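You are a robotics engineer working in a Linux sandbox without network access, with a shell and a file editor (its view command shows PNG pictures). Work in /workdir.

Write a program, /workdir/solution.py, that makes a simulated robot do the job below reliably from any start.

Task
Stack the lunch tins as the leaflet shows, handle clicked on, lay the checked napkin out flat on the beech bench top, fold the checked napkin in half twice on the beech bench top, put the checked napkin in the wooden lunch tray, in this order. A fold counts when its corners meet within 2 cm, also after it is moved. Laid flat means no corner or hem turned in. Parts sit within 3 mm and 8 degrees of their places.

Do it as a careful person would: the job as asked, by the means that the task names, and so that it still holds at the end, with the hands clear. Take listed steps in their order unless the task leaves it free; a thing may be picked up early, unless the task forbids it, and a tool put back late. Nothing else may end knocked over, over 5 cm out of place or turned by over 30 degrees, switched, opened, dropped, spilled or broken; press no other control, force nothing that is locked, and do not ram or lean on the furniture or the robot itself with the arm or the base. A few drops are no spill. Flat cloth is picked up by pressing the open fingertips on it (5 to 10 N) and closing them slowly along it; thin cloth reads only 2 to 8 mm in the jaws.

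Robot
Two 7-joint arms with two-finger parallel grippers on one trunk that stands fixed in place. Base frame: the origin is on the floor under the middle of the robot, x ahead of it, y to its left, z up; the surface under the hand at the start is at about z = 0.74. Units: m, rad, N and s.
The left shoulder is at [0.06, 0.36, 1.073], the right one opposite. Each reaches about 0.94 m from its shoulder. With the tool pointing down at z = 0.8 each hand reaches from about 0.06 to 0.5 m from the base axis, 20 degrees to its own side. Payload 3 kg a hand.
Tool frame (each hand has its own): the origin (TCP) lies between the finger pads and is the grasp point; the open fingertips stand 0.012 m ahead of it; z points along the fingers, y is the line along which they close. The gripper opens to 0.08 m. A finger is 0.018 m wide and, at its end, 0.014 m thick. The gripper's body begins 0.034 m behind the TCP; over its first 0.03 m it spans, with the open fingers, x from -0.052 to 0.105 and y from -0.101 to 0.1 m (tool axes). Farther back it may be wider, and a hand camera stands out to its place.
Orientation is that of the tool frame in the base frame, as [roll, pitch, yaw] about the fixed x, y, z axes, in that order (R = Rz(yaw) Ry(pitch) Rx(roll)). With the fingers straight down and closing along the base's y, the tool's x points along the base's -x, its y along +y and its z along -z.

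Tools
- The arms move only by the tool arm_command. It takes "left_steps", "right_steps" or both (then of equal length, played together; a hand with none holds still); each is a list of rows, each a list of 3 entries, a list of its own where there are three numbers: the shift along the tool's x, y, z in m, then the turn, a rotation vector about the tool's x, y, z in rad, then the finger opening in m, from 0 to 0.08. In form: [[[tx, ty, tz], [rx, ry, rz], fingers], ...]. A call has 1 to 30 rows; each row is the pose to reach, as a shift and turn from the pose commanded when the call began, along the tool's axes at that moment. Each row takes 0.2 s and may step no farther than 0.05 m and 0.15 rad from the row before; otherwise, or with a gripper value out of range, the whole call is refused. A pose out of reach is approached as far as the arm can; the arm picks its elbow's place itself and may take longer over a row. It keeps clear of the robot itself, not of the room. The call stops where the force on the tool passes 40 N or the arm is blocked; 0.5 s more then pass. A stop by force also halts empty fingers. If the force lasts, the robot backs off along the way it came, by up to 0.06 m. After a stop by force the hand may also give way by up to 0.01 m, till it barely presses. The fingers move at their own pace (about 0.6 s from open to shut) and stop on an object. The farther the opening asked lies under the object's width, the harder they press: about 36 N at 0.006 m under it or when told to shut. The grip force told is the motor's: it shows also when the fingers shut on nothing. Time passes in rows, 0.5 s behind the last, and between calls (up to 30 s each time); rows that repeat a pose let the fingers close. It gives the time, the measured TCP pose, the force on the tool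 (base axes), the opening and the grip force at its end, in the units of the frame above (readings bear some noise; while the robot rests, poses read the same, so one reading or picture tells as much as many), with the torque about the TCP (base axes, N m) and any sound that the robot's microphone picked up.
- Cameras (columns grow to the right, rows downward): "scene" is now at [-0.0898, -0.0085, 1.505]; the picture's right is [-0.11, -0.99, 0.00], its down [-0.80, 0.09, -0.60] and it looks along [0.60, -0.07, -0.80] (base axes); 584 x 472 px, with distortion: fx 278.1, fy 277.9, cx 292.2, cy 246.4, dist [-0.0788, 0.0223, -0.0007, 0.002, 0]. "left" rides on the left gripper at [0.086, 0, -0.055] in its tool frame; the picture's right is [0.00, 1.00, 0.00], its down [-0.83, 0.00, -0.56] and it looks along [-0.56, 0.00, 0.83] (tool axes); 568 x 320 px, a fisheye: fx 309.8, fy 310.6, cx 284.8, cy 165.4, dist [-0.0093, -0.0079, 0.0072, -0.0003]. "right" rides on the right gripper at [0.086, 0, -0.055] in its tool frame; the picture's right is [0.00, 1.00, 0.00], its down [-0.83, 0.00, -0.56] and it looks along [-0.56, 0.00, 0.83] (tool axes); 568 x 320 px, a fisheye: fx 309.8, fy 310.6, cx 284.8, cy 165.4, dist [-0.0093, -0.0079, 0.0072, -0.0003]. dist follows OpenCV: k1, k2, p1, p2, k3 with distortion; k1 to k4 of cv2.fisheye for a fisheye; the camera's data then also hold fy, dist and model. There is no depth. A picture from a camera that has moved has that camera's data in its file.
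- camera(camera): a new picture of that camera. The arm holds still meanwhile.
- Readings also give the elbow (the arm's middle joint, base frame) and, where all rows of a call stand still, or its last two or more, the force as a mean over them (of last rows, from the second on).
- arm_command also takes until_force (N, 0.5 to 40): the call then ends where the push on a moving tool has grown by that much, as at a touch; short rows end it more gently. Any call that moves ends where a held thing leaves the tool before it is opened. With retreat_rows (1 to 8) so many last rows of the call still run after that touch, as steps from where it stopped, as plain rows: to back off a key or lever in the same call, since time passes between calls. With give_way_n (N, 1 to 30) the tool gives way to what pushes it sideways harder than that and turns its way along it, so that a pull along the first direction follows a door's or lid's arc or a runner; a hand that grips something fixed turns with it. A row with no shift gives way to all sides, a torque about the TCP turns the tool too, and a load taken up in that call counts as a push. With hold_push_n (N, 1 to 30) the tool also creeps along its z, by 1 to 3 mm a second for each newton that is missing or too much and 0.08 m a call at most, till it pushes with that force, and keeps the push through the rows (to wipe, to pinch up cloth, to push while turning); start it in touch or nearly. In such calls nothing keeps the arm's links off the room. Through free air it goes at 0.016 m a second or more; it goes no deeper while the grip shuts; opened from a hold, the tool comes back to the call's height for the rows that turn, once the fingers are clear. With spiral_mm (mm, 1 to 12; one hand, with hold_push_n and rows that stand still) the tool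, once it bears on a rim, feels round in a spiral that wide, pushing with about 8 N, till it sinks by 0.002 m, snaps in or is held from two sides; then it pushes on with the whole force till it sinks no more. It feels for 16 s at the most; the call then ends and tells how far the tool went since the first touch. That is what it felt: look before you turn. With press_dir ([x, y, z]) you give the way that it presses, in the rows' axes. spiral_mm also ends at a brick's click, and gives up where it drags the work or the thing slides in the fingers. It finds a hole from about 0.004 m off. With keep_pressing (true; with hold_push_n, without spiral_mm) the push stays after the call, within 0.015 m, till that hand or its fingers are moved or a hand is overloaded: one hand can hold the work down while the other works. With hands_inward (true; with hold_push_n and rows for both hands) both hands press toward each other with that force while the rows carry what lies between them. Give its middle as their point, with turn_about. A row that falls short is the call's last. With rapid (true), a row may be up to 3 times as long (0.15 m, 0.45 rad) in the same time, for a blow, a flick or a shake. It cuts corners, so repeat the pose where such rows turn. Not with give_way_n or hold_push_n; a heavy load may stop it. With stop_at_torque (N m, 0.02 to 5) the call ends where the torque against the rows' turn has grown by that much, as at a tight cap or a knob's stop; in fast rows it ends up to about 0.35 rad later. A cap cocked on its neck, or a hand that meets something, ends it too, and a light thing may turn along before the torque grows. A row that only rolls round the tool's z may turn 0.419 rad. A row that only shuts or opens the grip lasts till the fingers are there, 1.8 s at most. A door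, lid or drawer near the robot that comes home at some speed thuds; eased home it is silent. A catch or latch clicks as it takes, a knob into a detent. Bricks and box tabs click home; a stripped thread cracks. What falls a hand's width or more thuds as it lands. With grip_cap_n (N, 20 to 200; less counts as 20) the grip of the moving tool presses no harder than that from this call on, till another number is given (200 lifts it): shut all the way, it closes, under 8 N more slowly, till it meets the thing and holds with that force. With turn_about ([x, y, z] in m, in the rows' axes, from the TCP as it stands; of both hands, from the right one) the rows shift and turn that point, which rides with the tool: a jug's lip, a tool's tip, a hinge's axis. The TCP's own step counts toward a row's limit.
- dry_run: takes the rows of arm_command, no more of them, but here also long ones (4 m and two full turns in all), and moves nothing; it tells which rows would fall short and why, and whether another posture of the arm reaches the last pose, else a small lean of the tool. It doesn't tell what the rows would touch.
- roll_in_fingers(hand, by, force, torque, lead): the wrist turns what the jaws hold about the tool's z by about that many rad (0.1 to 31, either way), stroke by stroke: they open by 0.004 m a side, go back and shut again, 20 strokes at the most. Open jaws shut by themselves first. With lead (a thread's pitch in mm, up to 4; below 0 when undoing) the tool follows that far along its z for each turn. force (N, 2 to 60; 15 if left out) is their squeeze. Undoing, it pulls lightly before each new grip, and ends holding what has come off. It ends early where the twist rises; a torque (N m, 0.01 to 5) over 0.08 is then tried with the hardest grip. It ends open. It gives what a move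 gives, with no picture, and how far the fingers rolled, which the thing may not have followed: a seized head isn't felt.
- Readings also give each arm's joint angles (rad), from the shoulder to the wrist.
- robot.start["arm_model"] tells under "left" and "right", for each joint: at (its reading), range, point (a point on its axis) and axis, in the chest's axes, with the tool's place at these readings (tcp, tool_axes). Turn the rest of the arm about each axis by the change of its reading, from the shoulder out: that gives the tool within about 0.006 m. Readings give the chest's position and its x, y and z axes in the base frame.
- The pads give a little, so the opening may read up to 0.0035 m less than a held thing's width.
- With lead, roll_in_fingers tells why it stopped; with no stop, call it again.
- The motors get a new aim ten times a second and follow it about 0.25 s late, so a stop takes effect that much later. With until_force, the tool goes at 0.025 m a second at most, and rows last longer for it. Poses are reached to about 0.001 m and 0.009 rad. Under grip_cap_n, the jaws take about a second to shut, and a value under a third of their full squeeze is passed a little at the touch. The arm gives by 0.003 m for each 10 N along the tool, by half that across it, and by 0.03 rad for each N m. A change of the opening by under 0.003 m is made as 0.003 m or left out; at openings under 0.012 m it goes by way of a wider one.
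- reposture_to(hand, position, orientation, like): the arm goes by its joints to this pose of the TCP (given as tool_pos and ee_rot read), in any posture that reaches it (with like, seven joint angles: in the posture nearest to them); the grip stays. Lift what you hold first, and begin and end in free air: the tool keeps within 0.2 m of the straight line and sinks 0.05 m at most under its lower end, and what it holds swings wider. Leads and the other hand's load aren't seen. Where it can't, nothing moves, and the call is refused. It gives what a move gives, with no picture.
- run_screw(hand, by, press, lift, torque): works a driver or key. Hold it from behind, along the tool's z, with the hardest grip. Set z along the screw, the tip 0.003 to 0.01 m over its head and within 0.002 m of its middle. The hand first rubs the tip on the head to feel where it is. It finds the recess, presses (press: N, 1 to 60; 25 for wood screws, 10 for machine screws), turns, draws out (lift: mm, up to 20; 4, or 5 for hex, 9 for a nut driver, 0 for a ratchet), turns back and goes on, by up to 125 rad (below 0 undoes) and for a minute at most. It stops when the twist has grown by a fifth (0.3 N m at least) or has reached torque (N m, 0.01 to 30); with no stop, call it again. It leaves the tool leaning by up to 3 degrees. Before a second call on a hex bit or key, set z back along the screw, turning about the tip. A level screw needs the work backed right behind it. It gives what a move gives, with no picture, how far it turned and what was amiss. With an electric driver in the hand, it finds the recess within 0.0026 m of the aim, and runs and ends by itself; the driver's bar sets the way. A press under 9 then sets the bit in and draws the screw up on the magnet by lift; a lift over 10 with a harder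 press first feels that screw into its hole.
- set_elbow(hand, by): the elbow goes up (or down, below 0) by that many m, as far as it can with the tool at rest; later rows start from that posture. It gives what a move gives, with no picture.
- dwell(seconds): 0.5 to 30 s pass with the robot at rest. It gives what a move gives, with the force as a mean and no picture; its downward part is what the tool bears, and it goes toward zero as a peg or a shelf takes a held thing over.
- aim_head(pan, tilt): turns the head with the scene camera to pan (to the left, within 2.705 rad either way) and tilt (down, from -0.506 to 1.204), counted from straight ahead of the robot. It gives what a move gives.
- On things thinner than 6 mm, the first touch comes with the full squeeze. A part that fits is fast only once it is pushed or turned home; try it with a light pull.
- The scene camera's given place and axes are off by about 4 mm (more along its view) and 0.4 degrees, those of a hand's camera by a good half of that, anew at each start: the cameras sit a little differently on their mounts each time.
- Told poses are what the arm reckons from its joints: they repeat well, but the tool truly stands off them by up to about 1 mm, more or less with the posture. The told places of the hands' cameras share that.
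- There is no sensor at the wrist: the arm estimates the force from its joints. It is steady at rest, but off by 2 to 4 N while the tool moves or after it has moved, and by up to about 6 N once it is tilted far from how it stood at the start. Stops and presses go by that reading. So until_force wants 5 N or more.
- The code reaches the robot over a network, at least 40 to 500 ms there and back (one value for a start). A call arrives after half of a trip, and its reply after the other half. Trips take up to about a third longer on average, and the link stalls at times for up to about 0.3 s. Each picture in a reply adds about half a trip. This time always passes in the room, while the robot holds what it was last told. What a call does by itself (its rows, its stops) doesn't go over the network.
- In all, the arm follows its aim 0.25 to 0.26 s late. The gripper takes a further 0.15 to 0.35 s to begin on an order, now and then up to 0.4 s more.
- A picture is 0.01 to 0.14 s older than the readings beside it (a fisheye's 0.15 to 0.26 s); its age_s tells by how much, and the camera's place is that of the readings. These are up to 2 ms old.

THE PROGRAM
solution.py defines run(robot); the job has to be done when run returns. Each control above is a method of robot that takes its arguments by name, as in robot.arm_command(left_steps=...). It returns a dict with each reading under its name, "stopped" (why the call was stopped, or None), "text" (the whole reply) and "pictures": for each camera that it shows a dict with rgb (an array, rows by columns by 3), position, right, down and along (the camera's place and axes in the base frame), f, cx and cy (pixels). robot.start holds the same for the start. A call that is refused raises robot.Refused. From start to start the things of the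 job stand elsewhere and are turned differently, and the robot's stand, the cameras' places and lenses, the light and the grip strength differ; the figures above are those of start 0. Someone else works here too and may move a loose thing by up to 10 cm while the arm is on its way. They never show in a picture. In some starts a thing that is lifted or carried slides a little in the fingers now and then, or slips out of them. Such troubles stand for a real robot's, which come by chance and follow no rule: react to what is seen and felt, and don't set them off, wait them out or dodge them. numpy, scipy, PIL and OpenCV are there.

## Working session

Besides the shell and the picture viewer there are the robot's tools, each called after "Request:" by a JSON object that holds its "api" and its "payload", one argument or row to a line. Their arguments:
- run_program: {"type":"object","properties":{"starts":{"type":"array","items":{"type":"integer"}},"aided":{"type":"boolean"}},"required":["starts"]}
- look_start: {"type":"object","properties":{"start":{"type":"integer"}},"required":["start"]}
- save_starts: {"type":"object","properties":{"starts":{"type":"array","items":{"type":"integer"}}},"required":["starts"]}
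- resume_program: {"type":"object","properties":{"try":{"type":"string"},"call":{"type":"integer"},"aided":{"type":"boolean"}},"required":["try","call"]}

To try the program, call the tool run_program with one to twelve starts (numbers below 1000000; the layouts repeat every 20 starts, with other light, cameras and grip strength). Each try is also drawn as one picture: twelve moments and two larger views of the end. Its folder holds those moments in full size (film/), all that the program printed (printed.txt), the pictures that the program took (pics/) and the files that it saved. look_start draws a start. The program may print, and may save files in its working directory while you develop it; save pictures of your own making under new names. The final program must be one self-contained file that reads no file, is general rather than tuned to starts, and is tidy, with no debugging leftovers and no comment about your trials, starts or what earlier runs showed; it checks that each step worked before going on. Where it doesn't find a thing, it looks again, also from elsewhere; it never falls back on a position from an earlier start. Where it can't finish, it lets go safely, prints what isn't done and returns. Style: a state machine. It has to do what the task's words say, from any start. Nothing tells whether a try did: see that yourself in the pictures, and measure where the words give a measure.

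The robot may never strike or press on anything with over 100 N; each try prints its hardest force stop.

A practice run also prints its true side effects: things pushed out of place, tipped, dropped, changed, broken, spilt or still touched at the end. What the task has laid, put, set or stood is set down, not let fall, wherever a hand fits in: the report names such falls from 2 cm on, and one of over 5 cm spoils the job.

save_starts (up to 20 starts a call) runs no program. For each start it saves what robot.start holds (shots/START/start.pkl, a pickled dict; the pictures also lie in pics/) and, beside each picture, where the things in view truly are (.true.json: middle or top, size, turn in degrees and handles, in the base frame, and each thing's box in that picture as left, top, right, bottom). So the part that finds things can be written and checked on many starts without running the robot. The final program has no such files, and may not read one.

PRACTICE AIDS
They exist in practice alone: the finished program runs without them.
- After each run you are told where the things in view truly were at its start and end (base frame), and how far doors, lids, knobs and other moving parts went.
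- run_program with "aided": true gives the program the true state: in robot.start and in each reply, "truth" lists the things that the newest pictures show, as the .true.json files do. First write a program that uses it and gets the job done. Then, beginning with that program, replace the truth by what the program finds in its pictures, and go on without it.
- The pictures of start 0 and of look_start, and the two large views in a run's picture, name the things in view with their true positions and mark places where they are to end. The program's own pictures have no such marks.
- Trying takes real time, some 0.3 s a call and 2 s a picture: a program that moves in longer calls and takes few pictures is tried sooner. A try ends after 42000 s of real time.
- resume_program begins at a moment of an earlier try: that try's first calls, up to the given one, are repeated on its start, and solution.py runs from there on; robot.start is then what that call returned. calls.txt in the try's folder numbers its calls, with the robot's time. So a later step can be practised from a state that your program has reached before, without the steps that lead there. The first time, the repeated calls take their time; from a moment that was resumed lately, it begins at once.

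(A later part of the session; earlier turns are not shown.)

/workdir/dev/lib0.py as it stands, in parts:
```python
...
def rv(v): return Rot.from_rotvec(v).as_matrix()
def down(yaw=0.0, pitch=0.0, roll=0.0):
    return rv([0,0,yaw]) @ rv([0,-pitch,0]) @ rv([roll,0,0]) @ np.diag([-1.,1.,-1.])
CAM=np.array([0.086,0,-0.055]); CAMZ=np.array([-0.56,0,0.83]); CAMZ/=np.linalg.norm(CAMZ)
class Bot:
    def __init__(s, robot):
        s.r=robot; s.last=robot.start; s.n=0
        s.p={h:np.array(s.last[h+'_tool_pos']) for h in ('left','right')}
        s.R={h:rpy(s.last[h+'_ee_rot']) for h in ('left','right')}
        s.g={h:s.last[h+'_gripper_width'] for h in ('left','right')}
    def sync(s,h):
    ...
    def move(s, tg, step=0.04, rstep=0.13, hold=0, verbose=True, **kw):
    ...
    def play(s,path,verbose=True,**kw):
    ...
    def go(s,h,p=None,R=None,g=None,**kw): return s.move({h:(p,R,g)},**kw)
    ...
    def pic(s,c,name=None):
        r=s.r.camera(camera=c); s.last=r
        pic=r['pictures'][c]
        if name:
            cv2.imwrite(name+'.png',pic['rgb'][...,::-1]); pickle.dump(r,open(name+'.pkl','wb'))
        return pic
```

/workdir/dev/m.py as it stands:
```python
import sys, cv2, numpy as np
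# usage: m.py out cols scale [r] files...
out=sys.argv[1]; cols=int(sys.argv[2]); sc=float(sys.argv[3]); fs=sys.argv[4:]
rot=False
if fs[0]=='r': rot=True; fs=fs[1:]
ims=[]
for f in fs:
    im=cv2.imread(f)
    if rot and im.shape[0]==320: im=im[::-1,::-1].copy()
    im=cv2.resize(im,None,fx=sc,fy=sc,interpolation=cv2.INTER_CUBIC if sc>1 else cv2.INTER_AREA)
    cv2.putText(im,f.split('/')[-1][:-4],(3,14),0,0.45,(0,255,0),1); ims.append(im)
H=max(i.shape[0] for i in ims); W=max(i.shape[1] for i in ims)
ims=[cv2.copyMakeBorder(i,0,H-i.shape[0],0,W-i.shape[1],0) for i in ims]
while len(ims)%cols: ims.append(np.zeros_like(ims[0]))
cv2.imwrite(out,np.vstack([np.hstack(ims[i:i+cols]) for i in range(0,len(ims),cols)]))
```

```bash
cd /workdir; which gcc g++ cc clang
python3 - <<'E'
import json
for s in (2,4,5,10,14,17):
    t=json.load(open(f'/workdir/shots/{s}/pics/000_scene.true.json'))
    print(s,[x for x in t['things'] if 'handle' in x['name']])
for s in (0,1,2,12,16,17):
    t=json.load(open(f'/workdir/shots/{s}/pics/000_scene.true.json'))
    print(s,[x['own_corners'] for x in t['things'] if 'napkin' in x['name']])
E
cat dev/lib0.py > solution.py; cat >> solution.py <<'E'

def run(robot):
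    import time
    b=Bot(robot)
    T={t['name'].split()[-1] if 'tin' not in t['name'].split() else t['name'].split()[0]:t for t in robot.start['truth']}
    def look(h,target,dist,R,name):
        p=np.array(target)-R@(CAMZ*dist)-R@CAM
        r=b.go(h,p,R,verbose=False)
        b.pic(h,name)
    c=np.array(T['carrier']['centre']); yaw=np.radians(T['carrier']['yaw']+90)
    look('left',(*T['board']['centre'][:2],0.77),0.42,down(yaw,-0.45),'v0board')
    look('left',(c[0],c[1],0.88),0.2,down(yaw,-0.45),'v1car')
    look('left',(c[0],c[1],0.89),0.14,down(yaw,0.0),'v2car')
    look('left',(c[0],c[1],0.87),0.16,down(yaw,0.4),'v3car')
    b.go('left',b.p['left']+[0,0,0.05],verbose=False)
    for k in ('yellow','red','handle','lid'):
        c=np.array(T[k]['centre'])
        look('left',(c[0],c[1],0.79),0.27,down(yaw,-0.45),'v4'+k)
    c=np.array(T['handle']['centre'])
    look('left',c,0.27,down(yaw,-0.2),'v5handle')
    look('left',c,0.15,down(yaw,-0.3),'v6handle')
    print(T['handle'])
E
```

```text
2 [{'name': 'wooden carrier handle', 'centre': [0.705, 0.379, 0.76], 'size': [0.126, 0.018, 0.016], 'yaw': -100.0, 'tilt': 0, 'foot_top_z': [0.752, 0.768], 'box': [122, 227, 159, 233]}]
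4 [{'name': 'wooden carrier handle', 'centre': [0.675, 0.388, 0.749], 'size': [0.126, 0.018, 0.016], 'yaw': 89.0, 'tilt': 90, 'foot_top_z': [0.74, 0.758], 'box': [133, 240, 167, 250]}]
5 [{'name': 'wooden carrier handle', 'centre': [0.647, 0.412, 0.76], 'size': [0.126, 0.018, 0.016], 'yaw': -82.0, 'tilt': 0, 'foot_top_z': [0.752, 0.768], 'box': [122, 223, 162, 236]}]
10 [{'name': 'wooden carrier handle', 'centre': [0.554, 0.426, 0.76], 'size': [0.126, 0.018, 0.016], 'yaw': -92.0, 'tilt': 0, 'foot_top_z': [0.752, 0.768], 'box': [136, 245, 175, 251]}]
14 [{'name': 'wooden carrier handle', 'centre': [0.654, 0.326, 0.76], 'size': [0.126, 0.018, 0.016], 'yaw': 104.0, 'tilt': 0, 'foot_top_z': [0.752, 0.768], 'box': [176, 229, 213, 242]}]
17 [{'name': 'wooden carrier handle', 'centre': [0.71, 0.435, 0.759], 'size': [0.126, 0.018, 0.016], 'yaw': -6.0, 'tilt': 10, 'foot_top_z': [0.74, 0.779], 'box': [136, 220, 155, 245]}]
0 [[[0.524, -0.099, 0.741], [0.477, -0.206, 0.741], [0.551, -0.085, 0.786], [0.416, 0.056, 0.768]]]
1 [[[0.574, -0.049, 0.741], [0.527, -0.156, 0.741], [0.601, -0.035, 0.786], [0.466, 0.106, 0.768]]]
2 [[[0.626, -0.131, 0.741], [0.565, -0.235, 0.741], [0.661, -0.127, 0.769], [0.559, 0.03, 0.774]]]
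12 [[[0.624, -0.098, 0.74], [0.57, -0.19, 0.741], [0.64, -0.076, 0.782], [0.575, 0.037, 0.774]]]
16 [[[0.625, -0.138, 0.741], [0.563, -0.227, 0.743], [0.643, -0.166, 0.746], [0.608, 0.007, 0.741]]]
17 [[[0.627, -0.094, 0.741], [0.568, -0.186, 0.74], [0.641, -0.068, 0.795], [0.518, 0.058, 0.772]]]
which: no gcc in (/usr/local/sbin:/usr/local/bin:/usr/sbin:/usr/bin:/sbin:/bin)
which: no g++ in (/usr/local/sbin:/usr/local/bin:/usr/sbin:/usr/bin:/sbin:/bin)
which: no cc in (/usr/local/sbin:/usr/local/bin:/usr/sbin:/usr/bin:/sbin:/bin)
which: no clang in (/usr/local/sbin:/usr/local/bin:/usr/sbin:/usr/bin:/sbin:/bin)
```

Request:
{"api": "run_program", "payload": {
  "starts": [4,14,17],
  "aided": true
}}

```text
start 4: the program ran to its end; ended at 22 s after 21 calls; force stops 0; side effects: none; picture: runs/005_start4/film.png
truly, at the start (base frame, m): green lunch carrier middle [0.425, 0.158, 0.831], turned -90.0 degrees; yellow enamel tin middle [0.4, 0.322, 0.774], turned -90.0 degrees; red enamel tin middle [0.53, 0.322, 0.774], turned -90.0 degrees; white enamel lid middle [0.555, 0.158, 0.767], turned -90.0 degrees; wooden carrier handle middle [0.675, 0.388, 0.749], turned 89.0 degrees; checked napkin middle [0.54, -0.131, 0.77], its own corners [[0.574, -0.149, 0.741], [0.527, -0.256, 0.741], [0.601, -0.135, 0.786], [0.466, 0.006, 0.768]], 20% lying open; beech bench top top [0.68, -0.13, 0.74], turned -90.0 degrees; lunch tray top [0.456, -0.398, 0.745], turned -103.0 degrees; wooden lunch tray middle [0.456, -0.398, 0.755], turned -103.0 degrees; lunch tins leaflet middle [0.899, 0.227, 0.873], turned -99.0 degrees; brown prep board middle [0.495, 0.24, 0.746], turned -90.0 degrees
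truly, at the end (base frame, m): green lunch carrier middle [0.425, 0.158, 0.831], turned -90.0 degrees; yellow enamel tin middle [0.4, 0.322, 0.774], turned -90.0 degrees; red enamel tin middle [0.53, 0.322, 0.774], turned -90.0 degrees; white enamel lid middle [0.555, 0.158, 0.767], turned -90.0 degrees; wooden carrier handle middle [0.675, 0.388, 0.749], turned 89.0 degrees; checked napkin middle [0.54, -0.131, 0.77], its own corners [[0.574, -0.149, 0.741], [0.527, -0.256, 0.741], [0.601, -0.135, 0.786], [0.466, 0.006, 0.768]], 20% lying open; beech bench top top [0.68, -0.13, 0.74], turned -90.0 degrees; lunch tray top [0.456, -0.398, 0.745], turned -103.0 degrees; lunch tins leaflet middle [0.899, 0.227, 0.873], turned -99.0 degrees; brown prep board middle [0.495, 0.24, 0.746], turned -90.0 degrees; wooden lunch tray middle [0.456, -0.398, 0.755], turned -103.0 degrees
{'name': 'wooden carrier handle', 'centre': [0.675, 0.388, 0.749], 'size': [0.126, 0.018, 0.016], 'yaw': 89.0, 'tilt': 90, 'foot_top_z': [0.74, 0.758]}

start 14: the program crashed; ended at 0 s after 1 calls; force stops 0; side effects: none; picture: runs/005_start14/film.png
truly, at the start (base frame, m): green lunch carrier middle [0.425, 0.258, 0.831], turned -90.0 degrees; yellow enamel tin middle [0.4, 0.422, 0.774], turned -90.0 degrees; red enamel tin middle [0.53, 0.422, 0.774], turned -90.0 degrees; white enamel lid middle [0.555, 0.258, 0.767], turned -90.0 degrees; wooden carrier handle middle [0.654, 0.326, 0.76], turned 104.0 degrees; checked napkin middle [0.54, -0.031, 0.77], its own corners [[0.574, -0.049, 0.741], [0.527, -0.156, 0.741], [0.601, -0.035, 0.786], [0.466, 0.106, 0.768]], 20% lying open; beech bench top top [0.68, -0.03, 0.74], turned -90.0 degrees; lunch tray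 top [0.459, -0.387, 0.745], turned -98.0 degrees; brown prep board middle [0.495, 0.34, 0.746], turned -90.0 degrees; wooden lunch tray middle [0.459, -0.387, 0.755], turned -98.0 degrees; lunch tins leaflet middle [0.899, 0.214, 0.873], turned -87.0 degrees; oblong dish middle [0.71, -0.46, 0.75], turned -90.0 degrees; olive soap middle [0.79, -0.46, 0.754], turned -90.0 degrees
truly, at the end (base frame, m): green lunch carrier middle [0.425, 0.258, 0.831], turned -90.0 degrees; yellow enamel tin middle [0.4, 0.422, 0.774], turned -90.0 degrees; red enamel tin middle [0.53, 0.422, 0.774], turned -90.0 degrees; white enamel lid middle [0.555, 0.258, 0.767], turned -90.0 degrees; wooden carrier handle middle [0.654, 0.326, 0.76], turned 104.0 degrees; checked napkin middle [0.54, -0.031, 0.77], its own corners [[0.574, -0.049, 0.741], [0.527, -0.156, 0.741], [0.601, -0.035, 0.786], [0.466, 0.106, 0.768]], 20% lying open; beech bench top top [0.68, -0.03, 0.74], turned -90.0 degrees; lunch tray top [0.459, -0.387, 0.745], turned -98.0 degrees; brown prep board middle [0.495, 0.34, 0.746], turned -90.0 degrees; wooden lunch tray middle [0.459, -0.387, 0.755], turned -98.0 degrees; lunch tins leaflet middle [0.899, 0.214, 0.873], turned -87.0 degrees; oblong dish middle [0.71, -0.46, 0.75], turned -90.0 degrees; olive soap middle [0.79, -0.46, 0.754], turned -90.0 degrees
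Traceback (most recent call last):
  File "solution.py", line 64, in run
    look('left',(*T['board']['centre'][:2],0.77),0.42,down(yaw,-0.45),'v0board')
    ~~~~^^^^^^^^^^^^^^^^^^^^^^^^^^^^^^^^^^^^^^^^^^^^^^^^^^^^^^^^^^^^^^^^^^^^^^^^
  File "solution.py", line 61, in look
    r=b.go(h,p,R,verbose=False)
  File "solution.py", line 43, in go
    def go(s,h,p=None,R=None,g=None,**kw): return s.move({h:(p,R,g)},**kw)
                                                  ~~~~~~^^^^^^^^^^^^^^^^^^
  File "solution.py", line 28, in move
    return s.play(path,verbose,**kw)
           ~~~~~~^^^^^^^^^^^^^^^^^^^
  File "solution.py", line 35, in play
    s.last=s.r.arm_command(**a,**kw)
           ~~~~~~~~~~~~~~~^^^^^^^^^^
Refused: 0.0801 is not a number from 0 to 0.08

start 17: the program ran to its end; ended at 23 s after 21 calls; force stops 0; side effects: none; picture: runs/005_start17/film.png
truly, at the start (base frame, m): green lunch carrier middle [0.475, 0.208, 0.831], turned -90.0 degrees; yellow enamel tin middle [0.45, 0.372, 0.774], turned -90.0 degrees; red enamel tin middle [0.58, 0.372, 0.774], turned -90.0 degrees; white enamel lid middle [0.605, 0.208, 0.767], turned -90.0 degrees; wooden carrier handle middle [0.71, 0.435, 0.759], turned -6.0 degrees; checked napkin middle [0.589, -0.078, 0.769], its own corners [[0.627, -0.094, 0.741], [0.568, -0.186, 0.74], [0.641, -0.068, 0.795], [0.518, 0.058, 0.772]], 19% lying open; beech bench top top [0.73, -0.08, 0.74], turned -90.0 degrees; lunch tray top [0.522, -0.345, 0.745], turned -65.0 degrees; brown prep board middle [0.545, 0.29, 0.746], turned -90.0 degrees; wooden lunch tray middle [0.522, -0.345, 0.755], turned -65.0 degrees; lunch tins leaflet middle [0.956, 0.276, 0.873], turned -85.0 degrees
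truly, at the end (base frame, m): green lunch carrier middle [0.475, 0.208, 0.831], turned -90.0 degrees; yellow enamel tin middle [0.45, 0.372, 0.774], turned -90.0 degrees; red enamel tin middle [0.58, 0.372, 0.774], turned -90.0 degrees; white enamel lid middle [0.605, 0.208, 0.767], turned -90.0 degrees; wooden carrier handle middle [0.71, 0.435, 0.759], turned -6.0 degrees; checked napkin middle [0.589, -0.078, 0.769], its own corners [[0.627, -0.094, 0.741], [0.568, -0.186, 0.74], [0.641, -0.068, 0.795], [0.518, 0.058, 0.772]], 19% lying open; beech bench top top [0.73, -0.08, 0.74], turned -90.0 degrees; lunch tray top [0.522, -0.345, 0.745], turned -65.0 degrees; brown prep board middle [0.545, 0.29, 0.746], turned -90.0 degrees; lunch tins leaflet middle [0.956, 0.276, 0.873], turned -85.0 degrees; wooden lunch tray middle [0.522, -0.345, 0.755], turned -65.0 degrees
{'name': 'wooden carrier handle', 'centre': [0.71, 0.435, 0.759], 'size': [0.126, 0.018, 0.016], 'yaw': -6.0, 'tilt': 10, 'foot_top_z': [0.74, 0.779]}
```

```bash
cd /workdir; for d in $(ls -d runs/* | tail -3); do ls -la --time-style=full-iso $d/solution.py $d/v0board.png $d/v6handle.png | awk '{print $7,$9}'; done; D=($(ls -d runs/* | tail -3)); python3 dev/m.py dev/a.png 3 1 r ${D[0]}/v1car.png ${D[0]}/v2car.png ${D[0]}/v3car.png ${D[0]}/v0board.png ${D[1]}/v0board.png ${D[2]}/v0board.png ${D[0]}/v6handle.png ${D[1]}/v6handle.png ${D[2]}/v6handle.png ${D[0]}/v4yellow.png ${D[1]}/v4red.png ${D[2]}/v4lid.png
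```

```text
02:19:15.027329420 runs/005_start14/solution.py
02:19:11.202426855 runs/005_start17/solution.py
02:19:21.611962653 runs/005_start17/v0board.png
02:20:39.627965944 runs/005_start17/v6handle.png
02:19:15.776908717 runs/005_start4/solution.py
02:19:24.775962787 runs/005_start4/v0board.png
02:20:40.535965982 runs/005_start4/v6handle.pngls: cannot access 'runs/005_start14/v0board.png': No such file or directory
ls: cannot access 'runs/005_start14/v6handle.png': No such file or directory
[ WARN:0@0.008] global loadsave.cpp:275 findDecoder imread_('runs/005_start14/v1car.png'): can't open/read file: check file path/integrity
Traceback (most recent call last):
  File "/workdir/dev/m.py", line 9, in <module>
    if rot and im.shape[0]==320: im=im[::-1,::-1].copy()
               ^^^^^^^^
AttributeError: 'NoneType' object has no attribute 'shape'
```

View /workdir/dev/a.png

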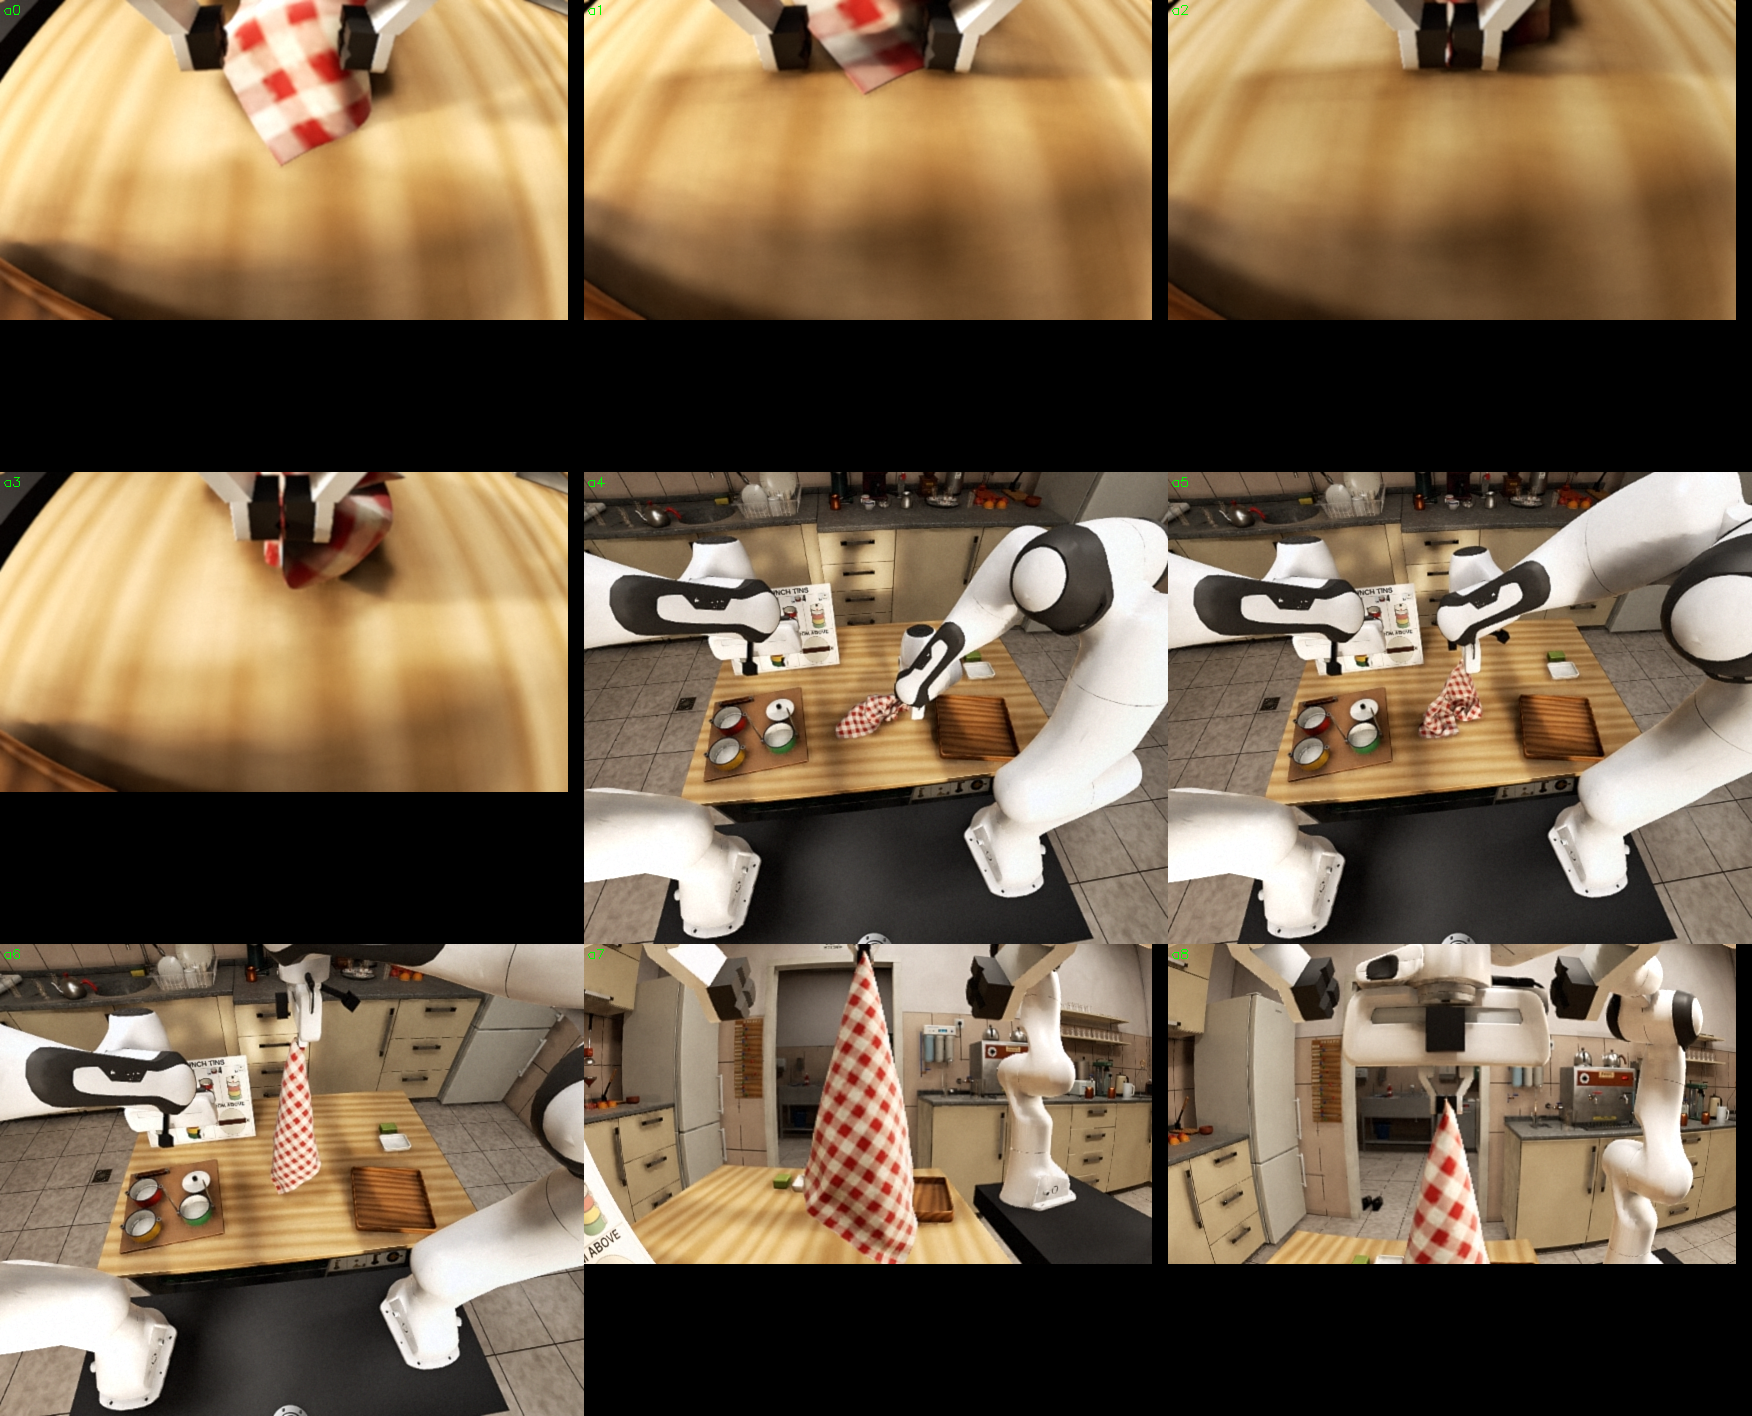

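```bash
cd /workdir; sed -i "s/s.g={h:s.last\[h+'_gripper_width'\] for/s.g={h:float(np.clip(s.last[h+'_gripper_width'],0,0.08)) for/" dev/lib0.py; A=runs/005_start4; B=runs/005_start17; python3 dev/m.py dev/a.png 3 1 r $A/v1car.png $A/v2car.png $A/v3car.png $A/v0board.png $A/v5handle.png $A/v6handle.png $B/v0board.png $B/v5handle.png $B/v6handle.png $A/v4yellow.png $B/v4red.png $B/v4lid.png
```

```text
(no output)
```

View /workdir/dev/a.png

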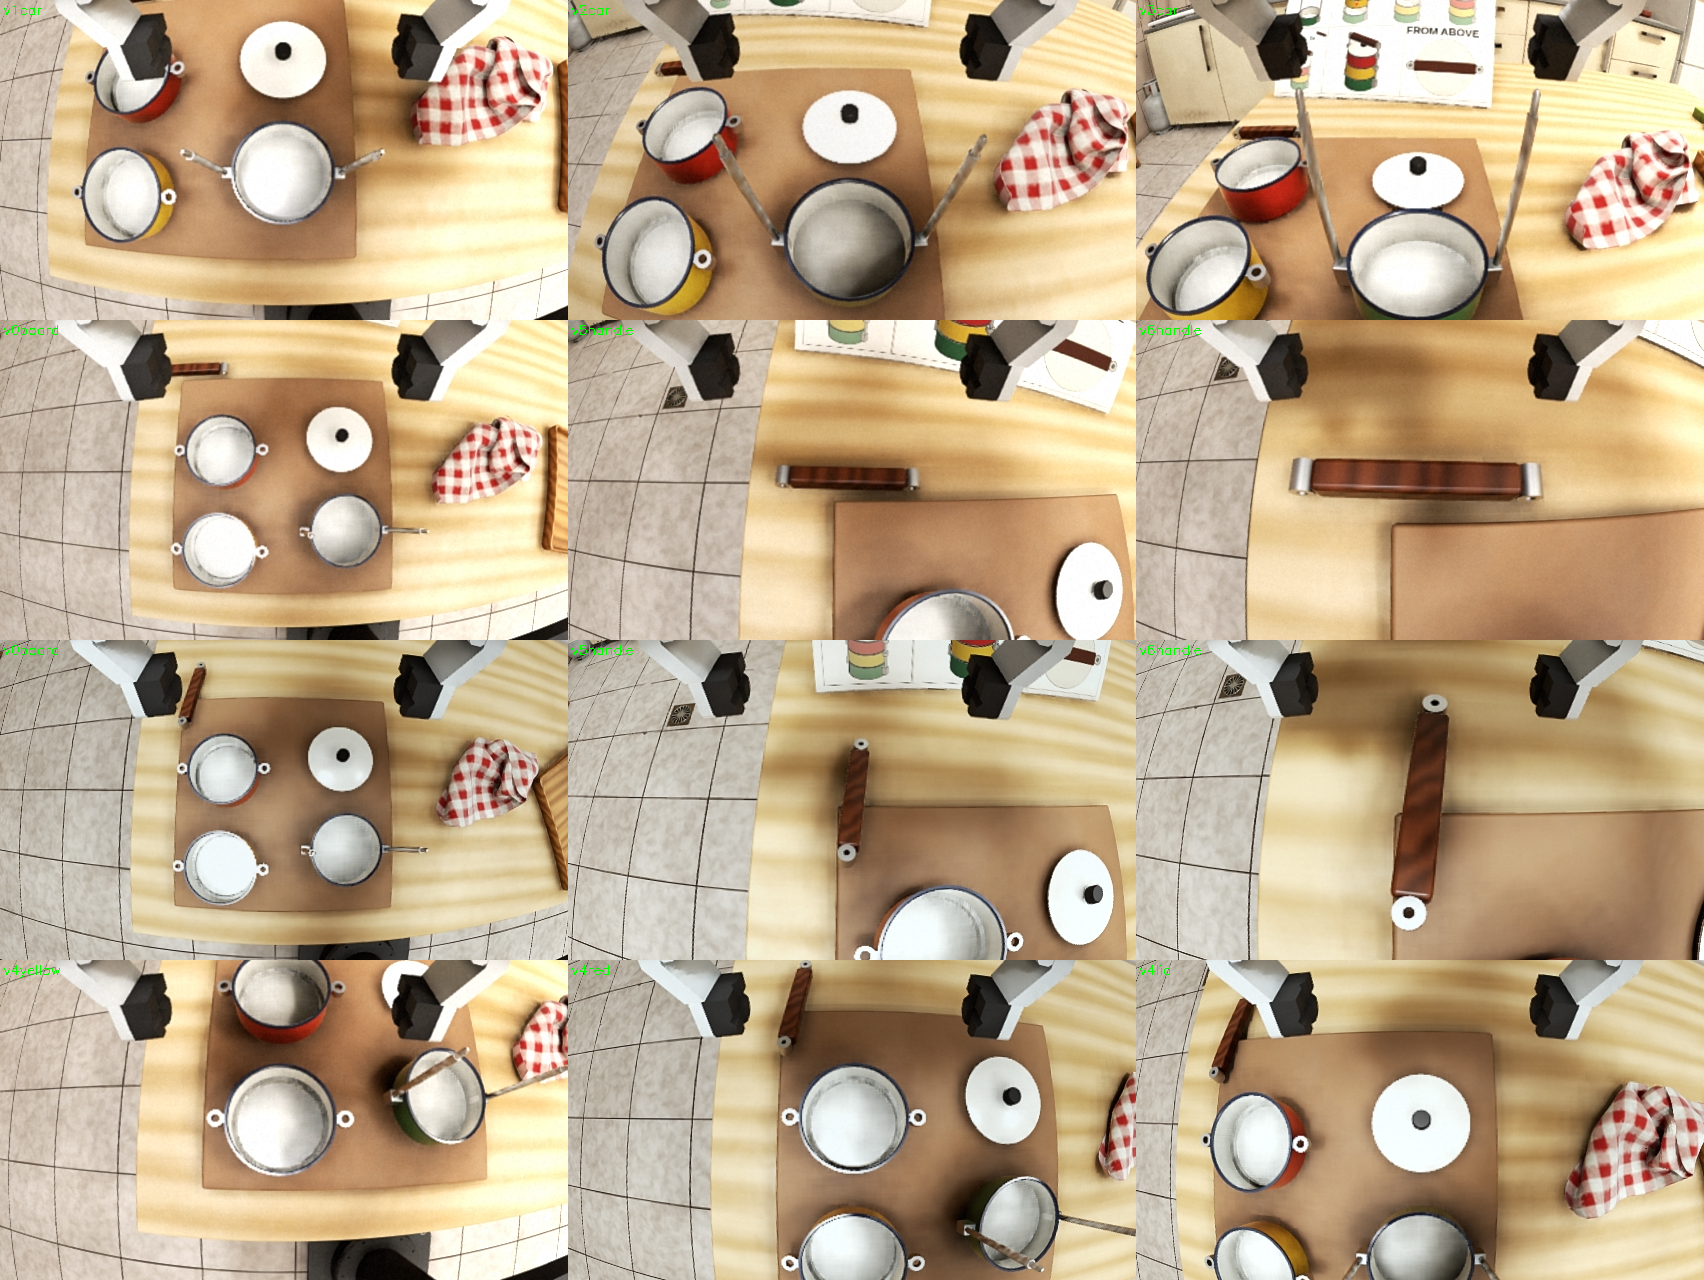

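```bash
cd /workdir; cat > dev/exp1.py <<'E'

TZ=0.74
def run(robot):
    b=Bot(robot); A=np.array
    T={t['name']:t for t in robot.start['truth']}
    bx,by=T['beech bench top']['top'][:2]
    tray=T['lunch tray']; brd=T['brown prep board']
    def corners(t):
        y=np.radians(t['yaw']); s=t['size'][0]/2
        return A([A(t.get('centre',t.get('top'))[:2])+rv([0,0,y])[:2,:2]@A(c)*s for c in [(1,1),(1,-1),(-1,-1),(-1,1)]])
    yl=corners(brd)[:,1].min(); yr=corners(tray)[:,1].max()+0.005
    yc=(yl+yr)/2; xc=bx-0.19
    V={(0.397,-0.402):0,(0.44,-0.491):1,(0.497,-0.469):2,(0.4,-0.443):3,(0.459,-0.387):4,(0.387,-0.536):5}[tuple(tray['top'][:2])]
    print('V',V,xc,yc,yl-yr)
    cnt=[0]; st={}
    def snap(name,cam='scene'):
        b.pic(cam,'%02d%s'%(cnt[0],name)); cnt[0]+=1
        for t in b.last.get('truth',[]):
            if 'napkin' in t['name']:
                st['c']=A(t['own_corners']); print('t=%.1f'%b.last['t'],name,t['own_corners'],t['lies_open'],t['top_z'],b.last['left_gripper_width'],b.last['right_gripper_width'])
        return st['c']
    def mv(tg,**k):
        k.setdefault('verbose',False); r=b.move(tg,**k)
        for h in tg:
            e=np.linalg.norm(A(r[h+'_tool_pos'])-b.p[h])
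            if e>0.01 or r['stopped']: print('  short',h,round(e,3),r['stopped'])
    def path(tg,**k):
        r=b.play(tg,verbose=False,**k)
        if r['stopped']: print('  stop',r['stopped'])
    def yawfor(h,d):
        y=np.arctan2(d[1],d[0]); mid=np.radians(45 if h=='right' else -45)
        return (y-mid+np.pi/2)%np.pi-np.pi/2+mid
    def pinch(tg,g0=0.035):
        mv({h:((*xy,TZ+0.05),down(y),g0) for h,(xy,y) in tg.items()})
        mv({h:((*xy,TZ+0.015),down(y),g0) for h,(xy,y) in tg.items()},step=0.02)
        t0=b.last['t']
        gs=[g0,g0,g0,0.022,0.0,0.0] if V%2==0 else [g0,g0,g0,0.028,0.02,0.012,0.0,0.0]
        r=b.play({h:[(b.p[h],b.R[h],g) for g in gs] for h in tg},verbose=False,hold_push_n=7)
        print('  pinch dt %.1f'%(r['t']-t0),[(r[h+'_tool_pos'],r[h+'_gripper_width'],r[h+'_wrist_force']) for h in tg])
    def unit(v): v=A(v,float); return v/np.linalg.norm(v)
    def line(h,pts,g=0,step=0.035,Rs=None):
        rows=[];p=b.p[h];R=b.R[h]
        for i,(q,n) in enumerate(pts):
            R2=R if Rs is None or Rs[i] is None else Rs[i]; w=Rot.from_matrix(R.T@R2).as_rotvec()
            for k in range(1,n+1): rows.append((p+(A(q)-p)*k/n,R@rv(w*k/n),g))
            p=A(q,float);R=R2
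        return rows
    def release(hs,g=0.035,up=0.08):
        path({h:[(b.p[h],b.R[h],g)]*2+[(b.p[h]+[0,0,up*k/3],b.R[h],g) for k in (1,2,3)] for h in hs})
    def top(name):
        R=down(0,-0.45); 
        mv({'left':((xc-0.03,yc+0.42,1.08),down(),0.08),'right':(A([xc+0.0,yc,TZ])-R@(CAMZ*0.43)-R@CAM,R,0.08)},step=0.048)
        return snap(name,'right')
    c=A(T['checked napkin']['own_corners'])
    mv({'left':((xc,yc+0.35,1.05),down(-1.2),0.035),'right':((c[1,0],c[1,1]+0.016,0.85),down(np.pi/2),0.035)},step=0.048)
    pinch({'right':(c[1,:2]+[0,0.016],np.pi/2)})
    path({'right':line('right',[(b.p['right']+[0,0,0.04],2),((xc,yc+0.02,1.10),9),((xc,yc+0.10,1.25),5)])})
    c=snap('hang')
    path({'right':line('right',[((xc,yc-0.20,0.93),11),((xc,yc-0.27,0.88),3)])})
    c=snap('laid')
    R=down(-np.pi/2,-0.2); mv({'left':(A([xc,yc+0.08,TZ])-R@(CAMZ*0.3)-R@CAM,R,0.08)},step=0.048)
    c=snap('tip','left')
    d=unit(b.p['right'][:2]-c[3,:2])
    pinch({'left':(c[3,:2]+0.018*d,yawfor('left',d))})
    s=1 if V<4 else -1
    H=0.215
    path({'left':line('left',[(b.p['left']+[0,0,0.04],2),((xc-s*0.14,yc+H,1.03),8)],Rs=[None,down(-np.pi/2)]),
          'right':line('right',[(b.p['right']+[0,0.01,0.01],2),((xc-s*0.14,yc-H,1.03),8)])})
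    c=snap('diag')
    topi=0 if (c[0,0]-c[2,0])*s<0 else 2
    path({h:line(h,[((xc+s*0.07,yc+k*H,0.80),8),((xc+s*0.11,yc+k*(H-0.02),0.79),2)]) for h,k in (('left',1),('right',-1))})
    c=snap('tri')
    mover='left' if topi==0 else 'right'; keeper='right' if mover=='left' else 'left'
    print('top',topi,mover)
    release([mover])
    R=down(0,-0.3); mv({mover:(A([*c[topi,:2],TZ])-R@(CAMZ*0.27)-R@CAM,R,0.08)},step=0.048)
    c=snap('apex',mover)
    d=unit(unit(c[1,:2]-c[topi,:2])+unit(c[3,:2]-c[topi,:2]))
    ya=np.arctan2(d[1],d[0]) if s>0 else yawfor(mover,d)
    pinch({mover:(c[topi,:2]+0.018*d,ya)},0.03)
    W=0.160
    Rs={'left':down(-np.pi/2+s*np.pi/4),'right':down(np.pi/2-s*np.pi/4)}
    if s<0 and abs(ya)<1: Rs[mover]=down(np.pi/4 if mover=='left' else -np.pi/4)
    path({h:line(h,[(b.p[h]+[0,0,0.04],2),((xc+s*0.18,yc+k*W,1.08),14)],Rs=[None,Rs[h]]) for h,k in (('left',1),('right',-1))})
    c=snap('edge')
    path({h:line(h,[((xc-s*0.10,yc+k*W,0.785),11),((xc-s*0.14,yc+k*W,0.757),3)]) for h,k in (('left',1),('right',-1))})
    c=snap('down')
    release(['left','right'])
    c=top('flat')
    # fold 1: near corners go to the far corners
    o=np.argsort(c[:,0]); near=sorted(o[:2],key=lambda i:-c[i,1]); far=sorted(o[2:],key=lambda i:-c[i,1])
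    tg={};end={}
    for j,h in enumerate(('left','right')):
        u=unit(c[far[j],:2]-c[near[j],:2]); v=unit(c[near[1-j],:2]-c[near[j],:2])
        if V%3==0: tg[h]=(c[near[j],:2]+0.013*(u+v),np.arctan2(*(u+v)[::-1]))
        else: tg[h]=(c[near[j],:2]+0.013*(u+v),np.arctan2(*v[::-1]))
        end[h]=c[far[j],:2]+0.013*(v-u)
    mv({h:((*xy,0.9),down(y),0.035) for h,(xy,y) in tg.items()},step=0.048)
    pinch(tg)
    rows={}
    for h in tg:
        p0=b.p[h].copy(); p1=A([*end[h],TZ+0.02]); L=np.linalg.norm(p1-p0); n=16
        rows[h]=[]
        for k in range(1,n+1):
            a=np.pi*k/n; f=(1-np.cos(a))/2
            R=b.R[h]
            if V%3==0: R=rv([0,0,(-1 if h=='left' else 1)*np.pi/2*k/n])@R
            if V%3==2: R=rv([0,0.5*k/n,0])@R
            rows[h].append((p0+(p1-p0)*f+[0,0,0.38*L*np.sin(a)],R,0))
    path(rows)
    c=snap('fold1held')
    release(['left','right'])
    c=top('fold1')
    # fold 2
    rc=[near[1],far[1]]; lc=[near[0],far[0]]
    u=unit(c[far[0],:2]-c[far[1],:2]); v=A([-u[1],u[0]])
    a0=c[rc,:2].mean(0)+v*0.072+u*0.013; a1=c[lc,:2].mean(0)+v*0.072-u*0.013
    mv({'right':((*a0,0.9),down(),0.035)},step=0.048)
    pinch({'right':(a0,np.arctan2(-v[1],-v[0]))})
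    p0=b.p['right'].copy(); p1=A([*a1,TZ+0.024]); L=np.linalg.norm(p1-p0); n=16
    path({'right':[(p0+(p1-p0)*(1-np.cos(np.pi*k/n))/2+[0,0,0.38*L*np.sin(np.pi*k/n)],rv([-(0.5 if V%2 else 0)*k/n,0,0])@b.R['right'],0) for k in range(1,n+1)]})
    c=snap('fold2held')
    release(['right'])
    c=top('fold2')
E
cat dev/lib0.py dev/exp1.py > solution.py
```

```text
(no output)
```

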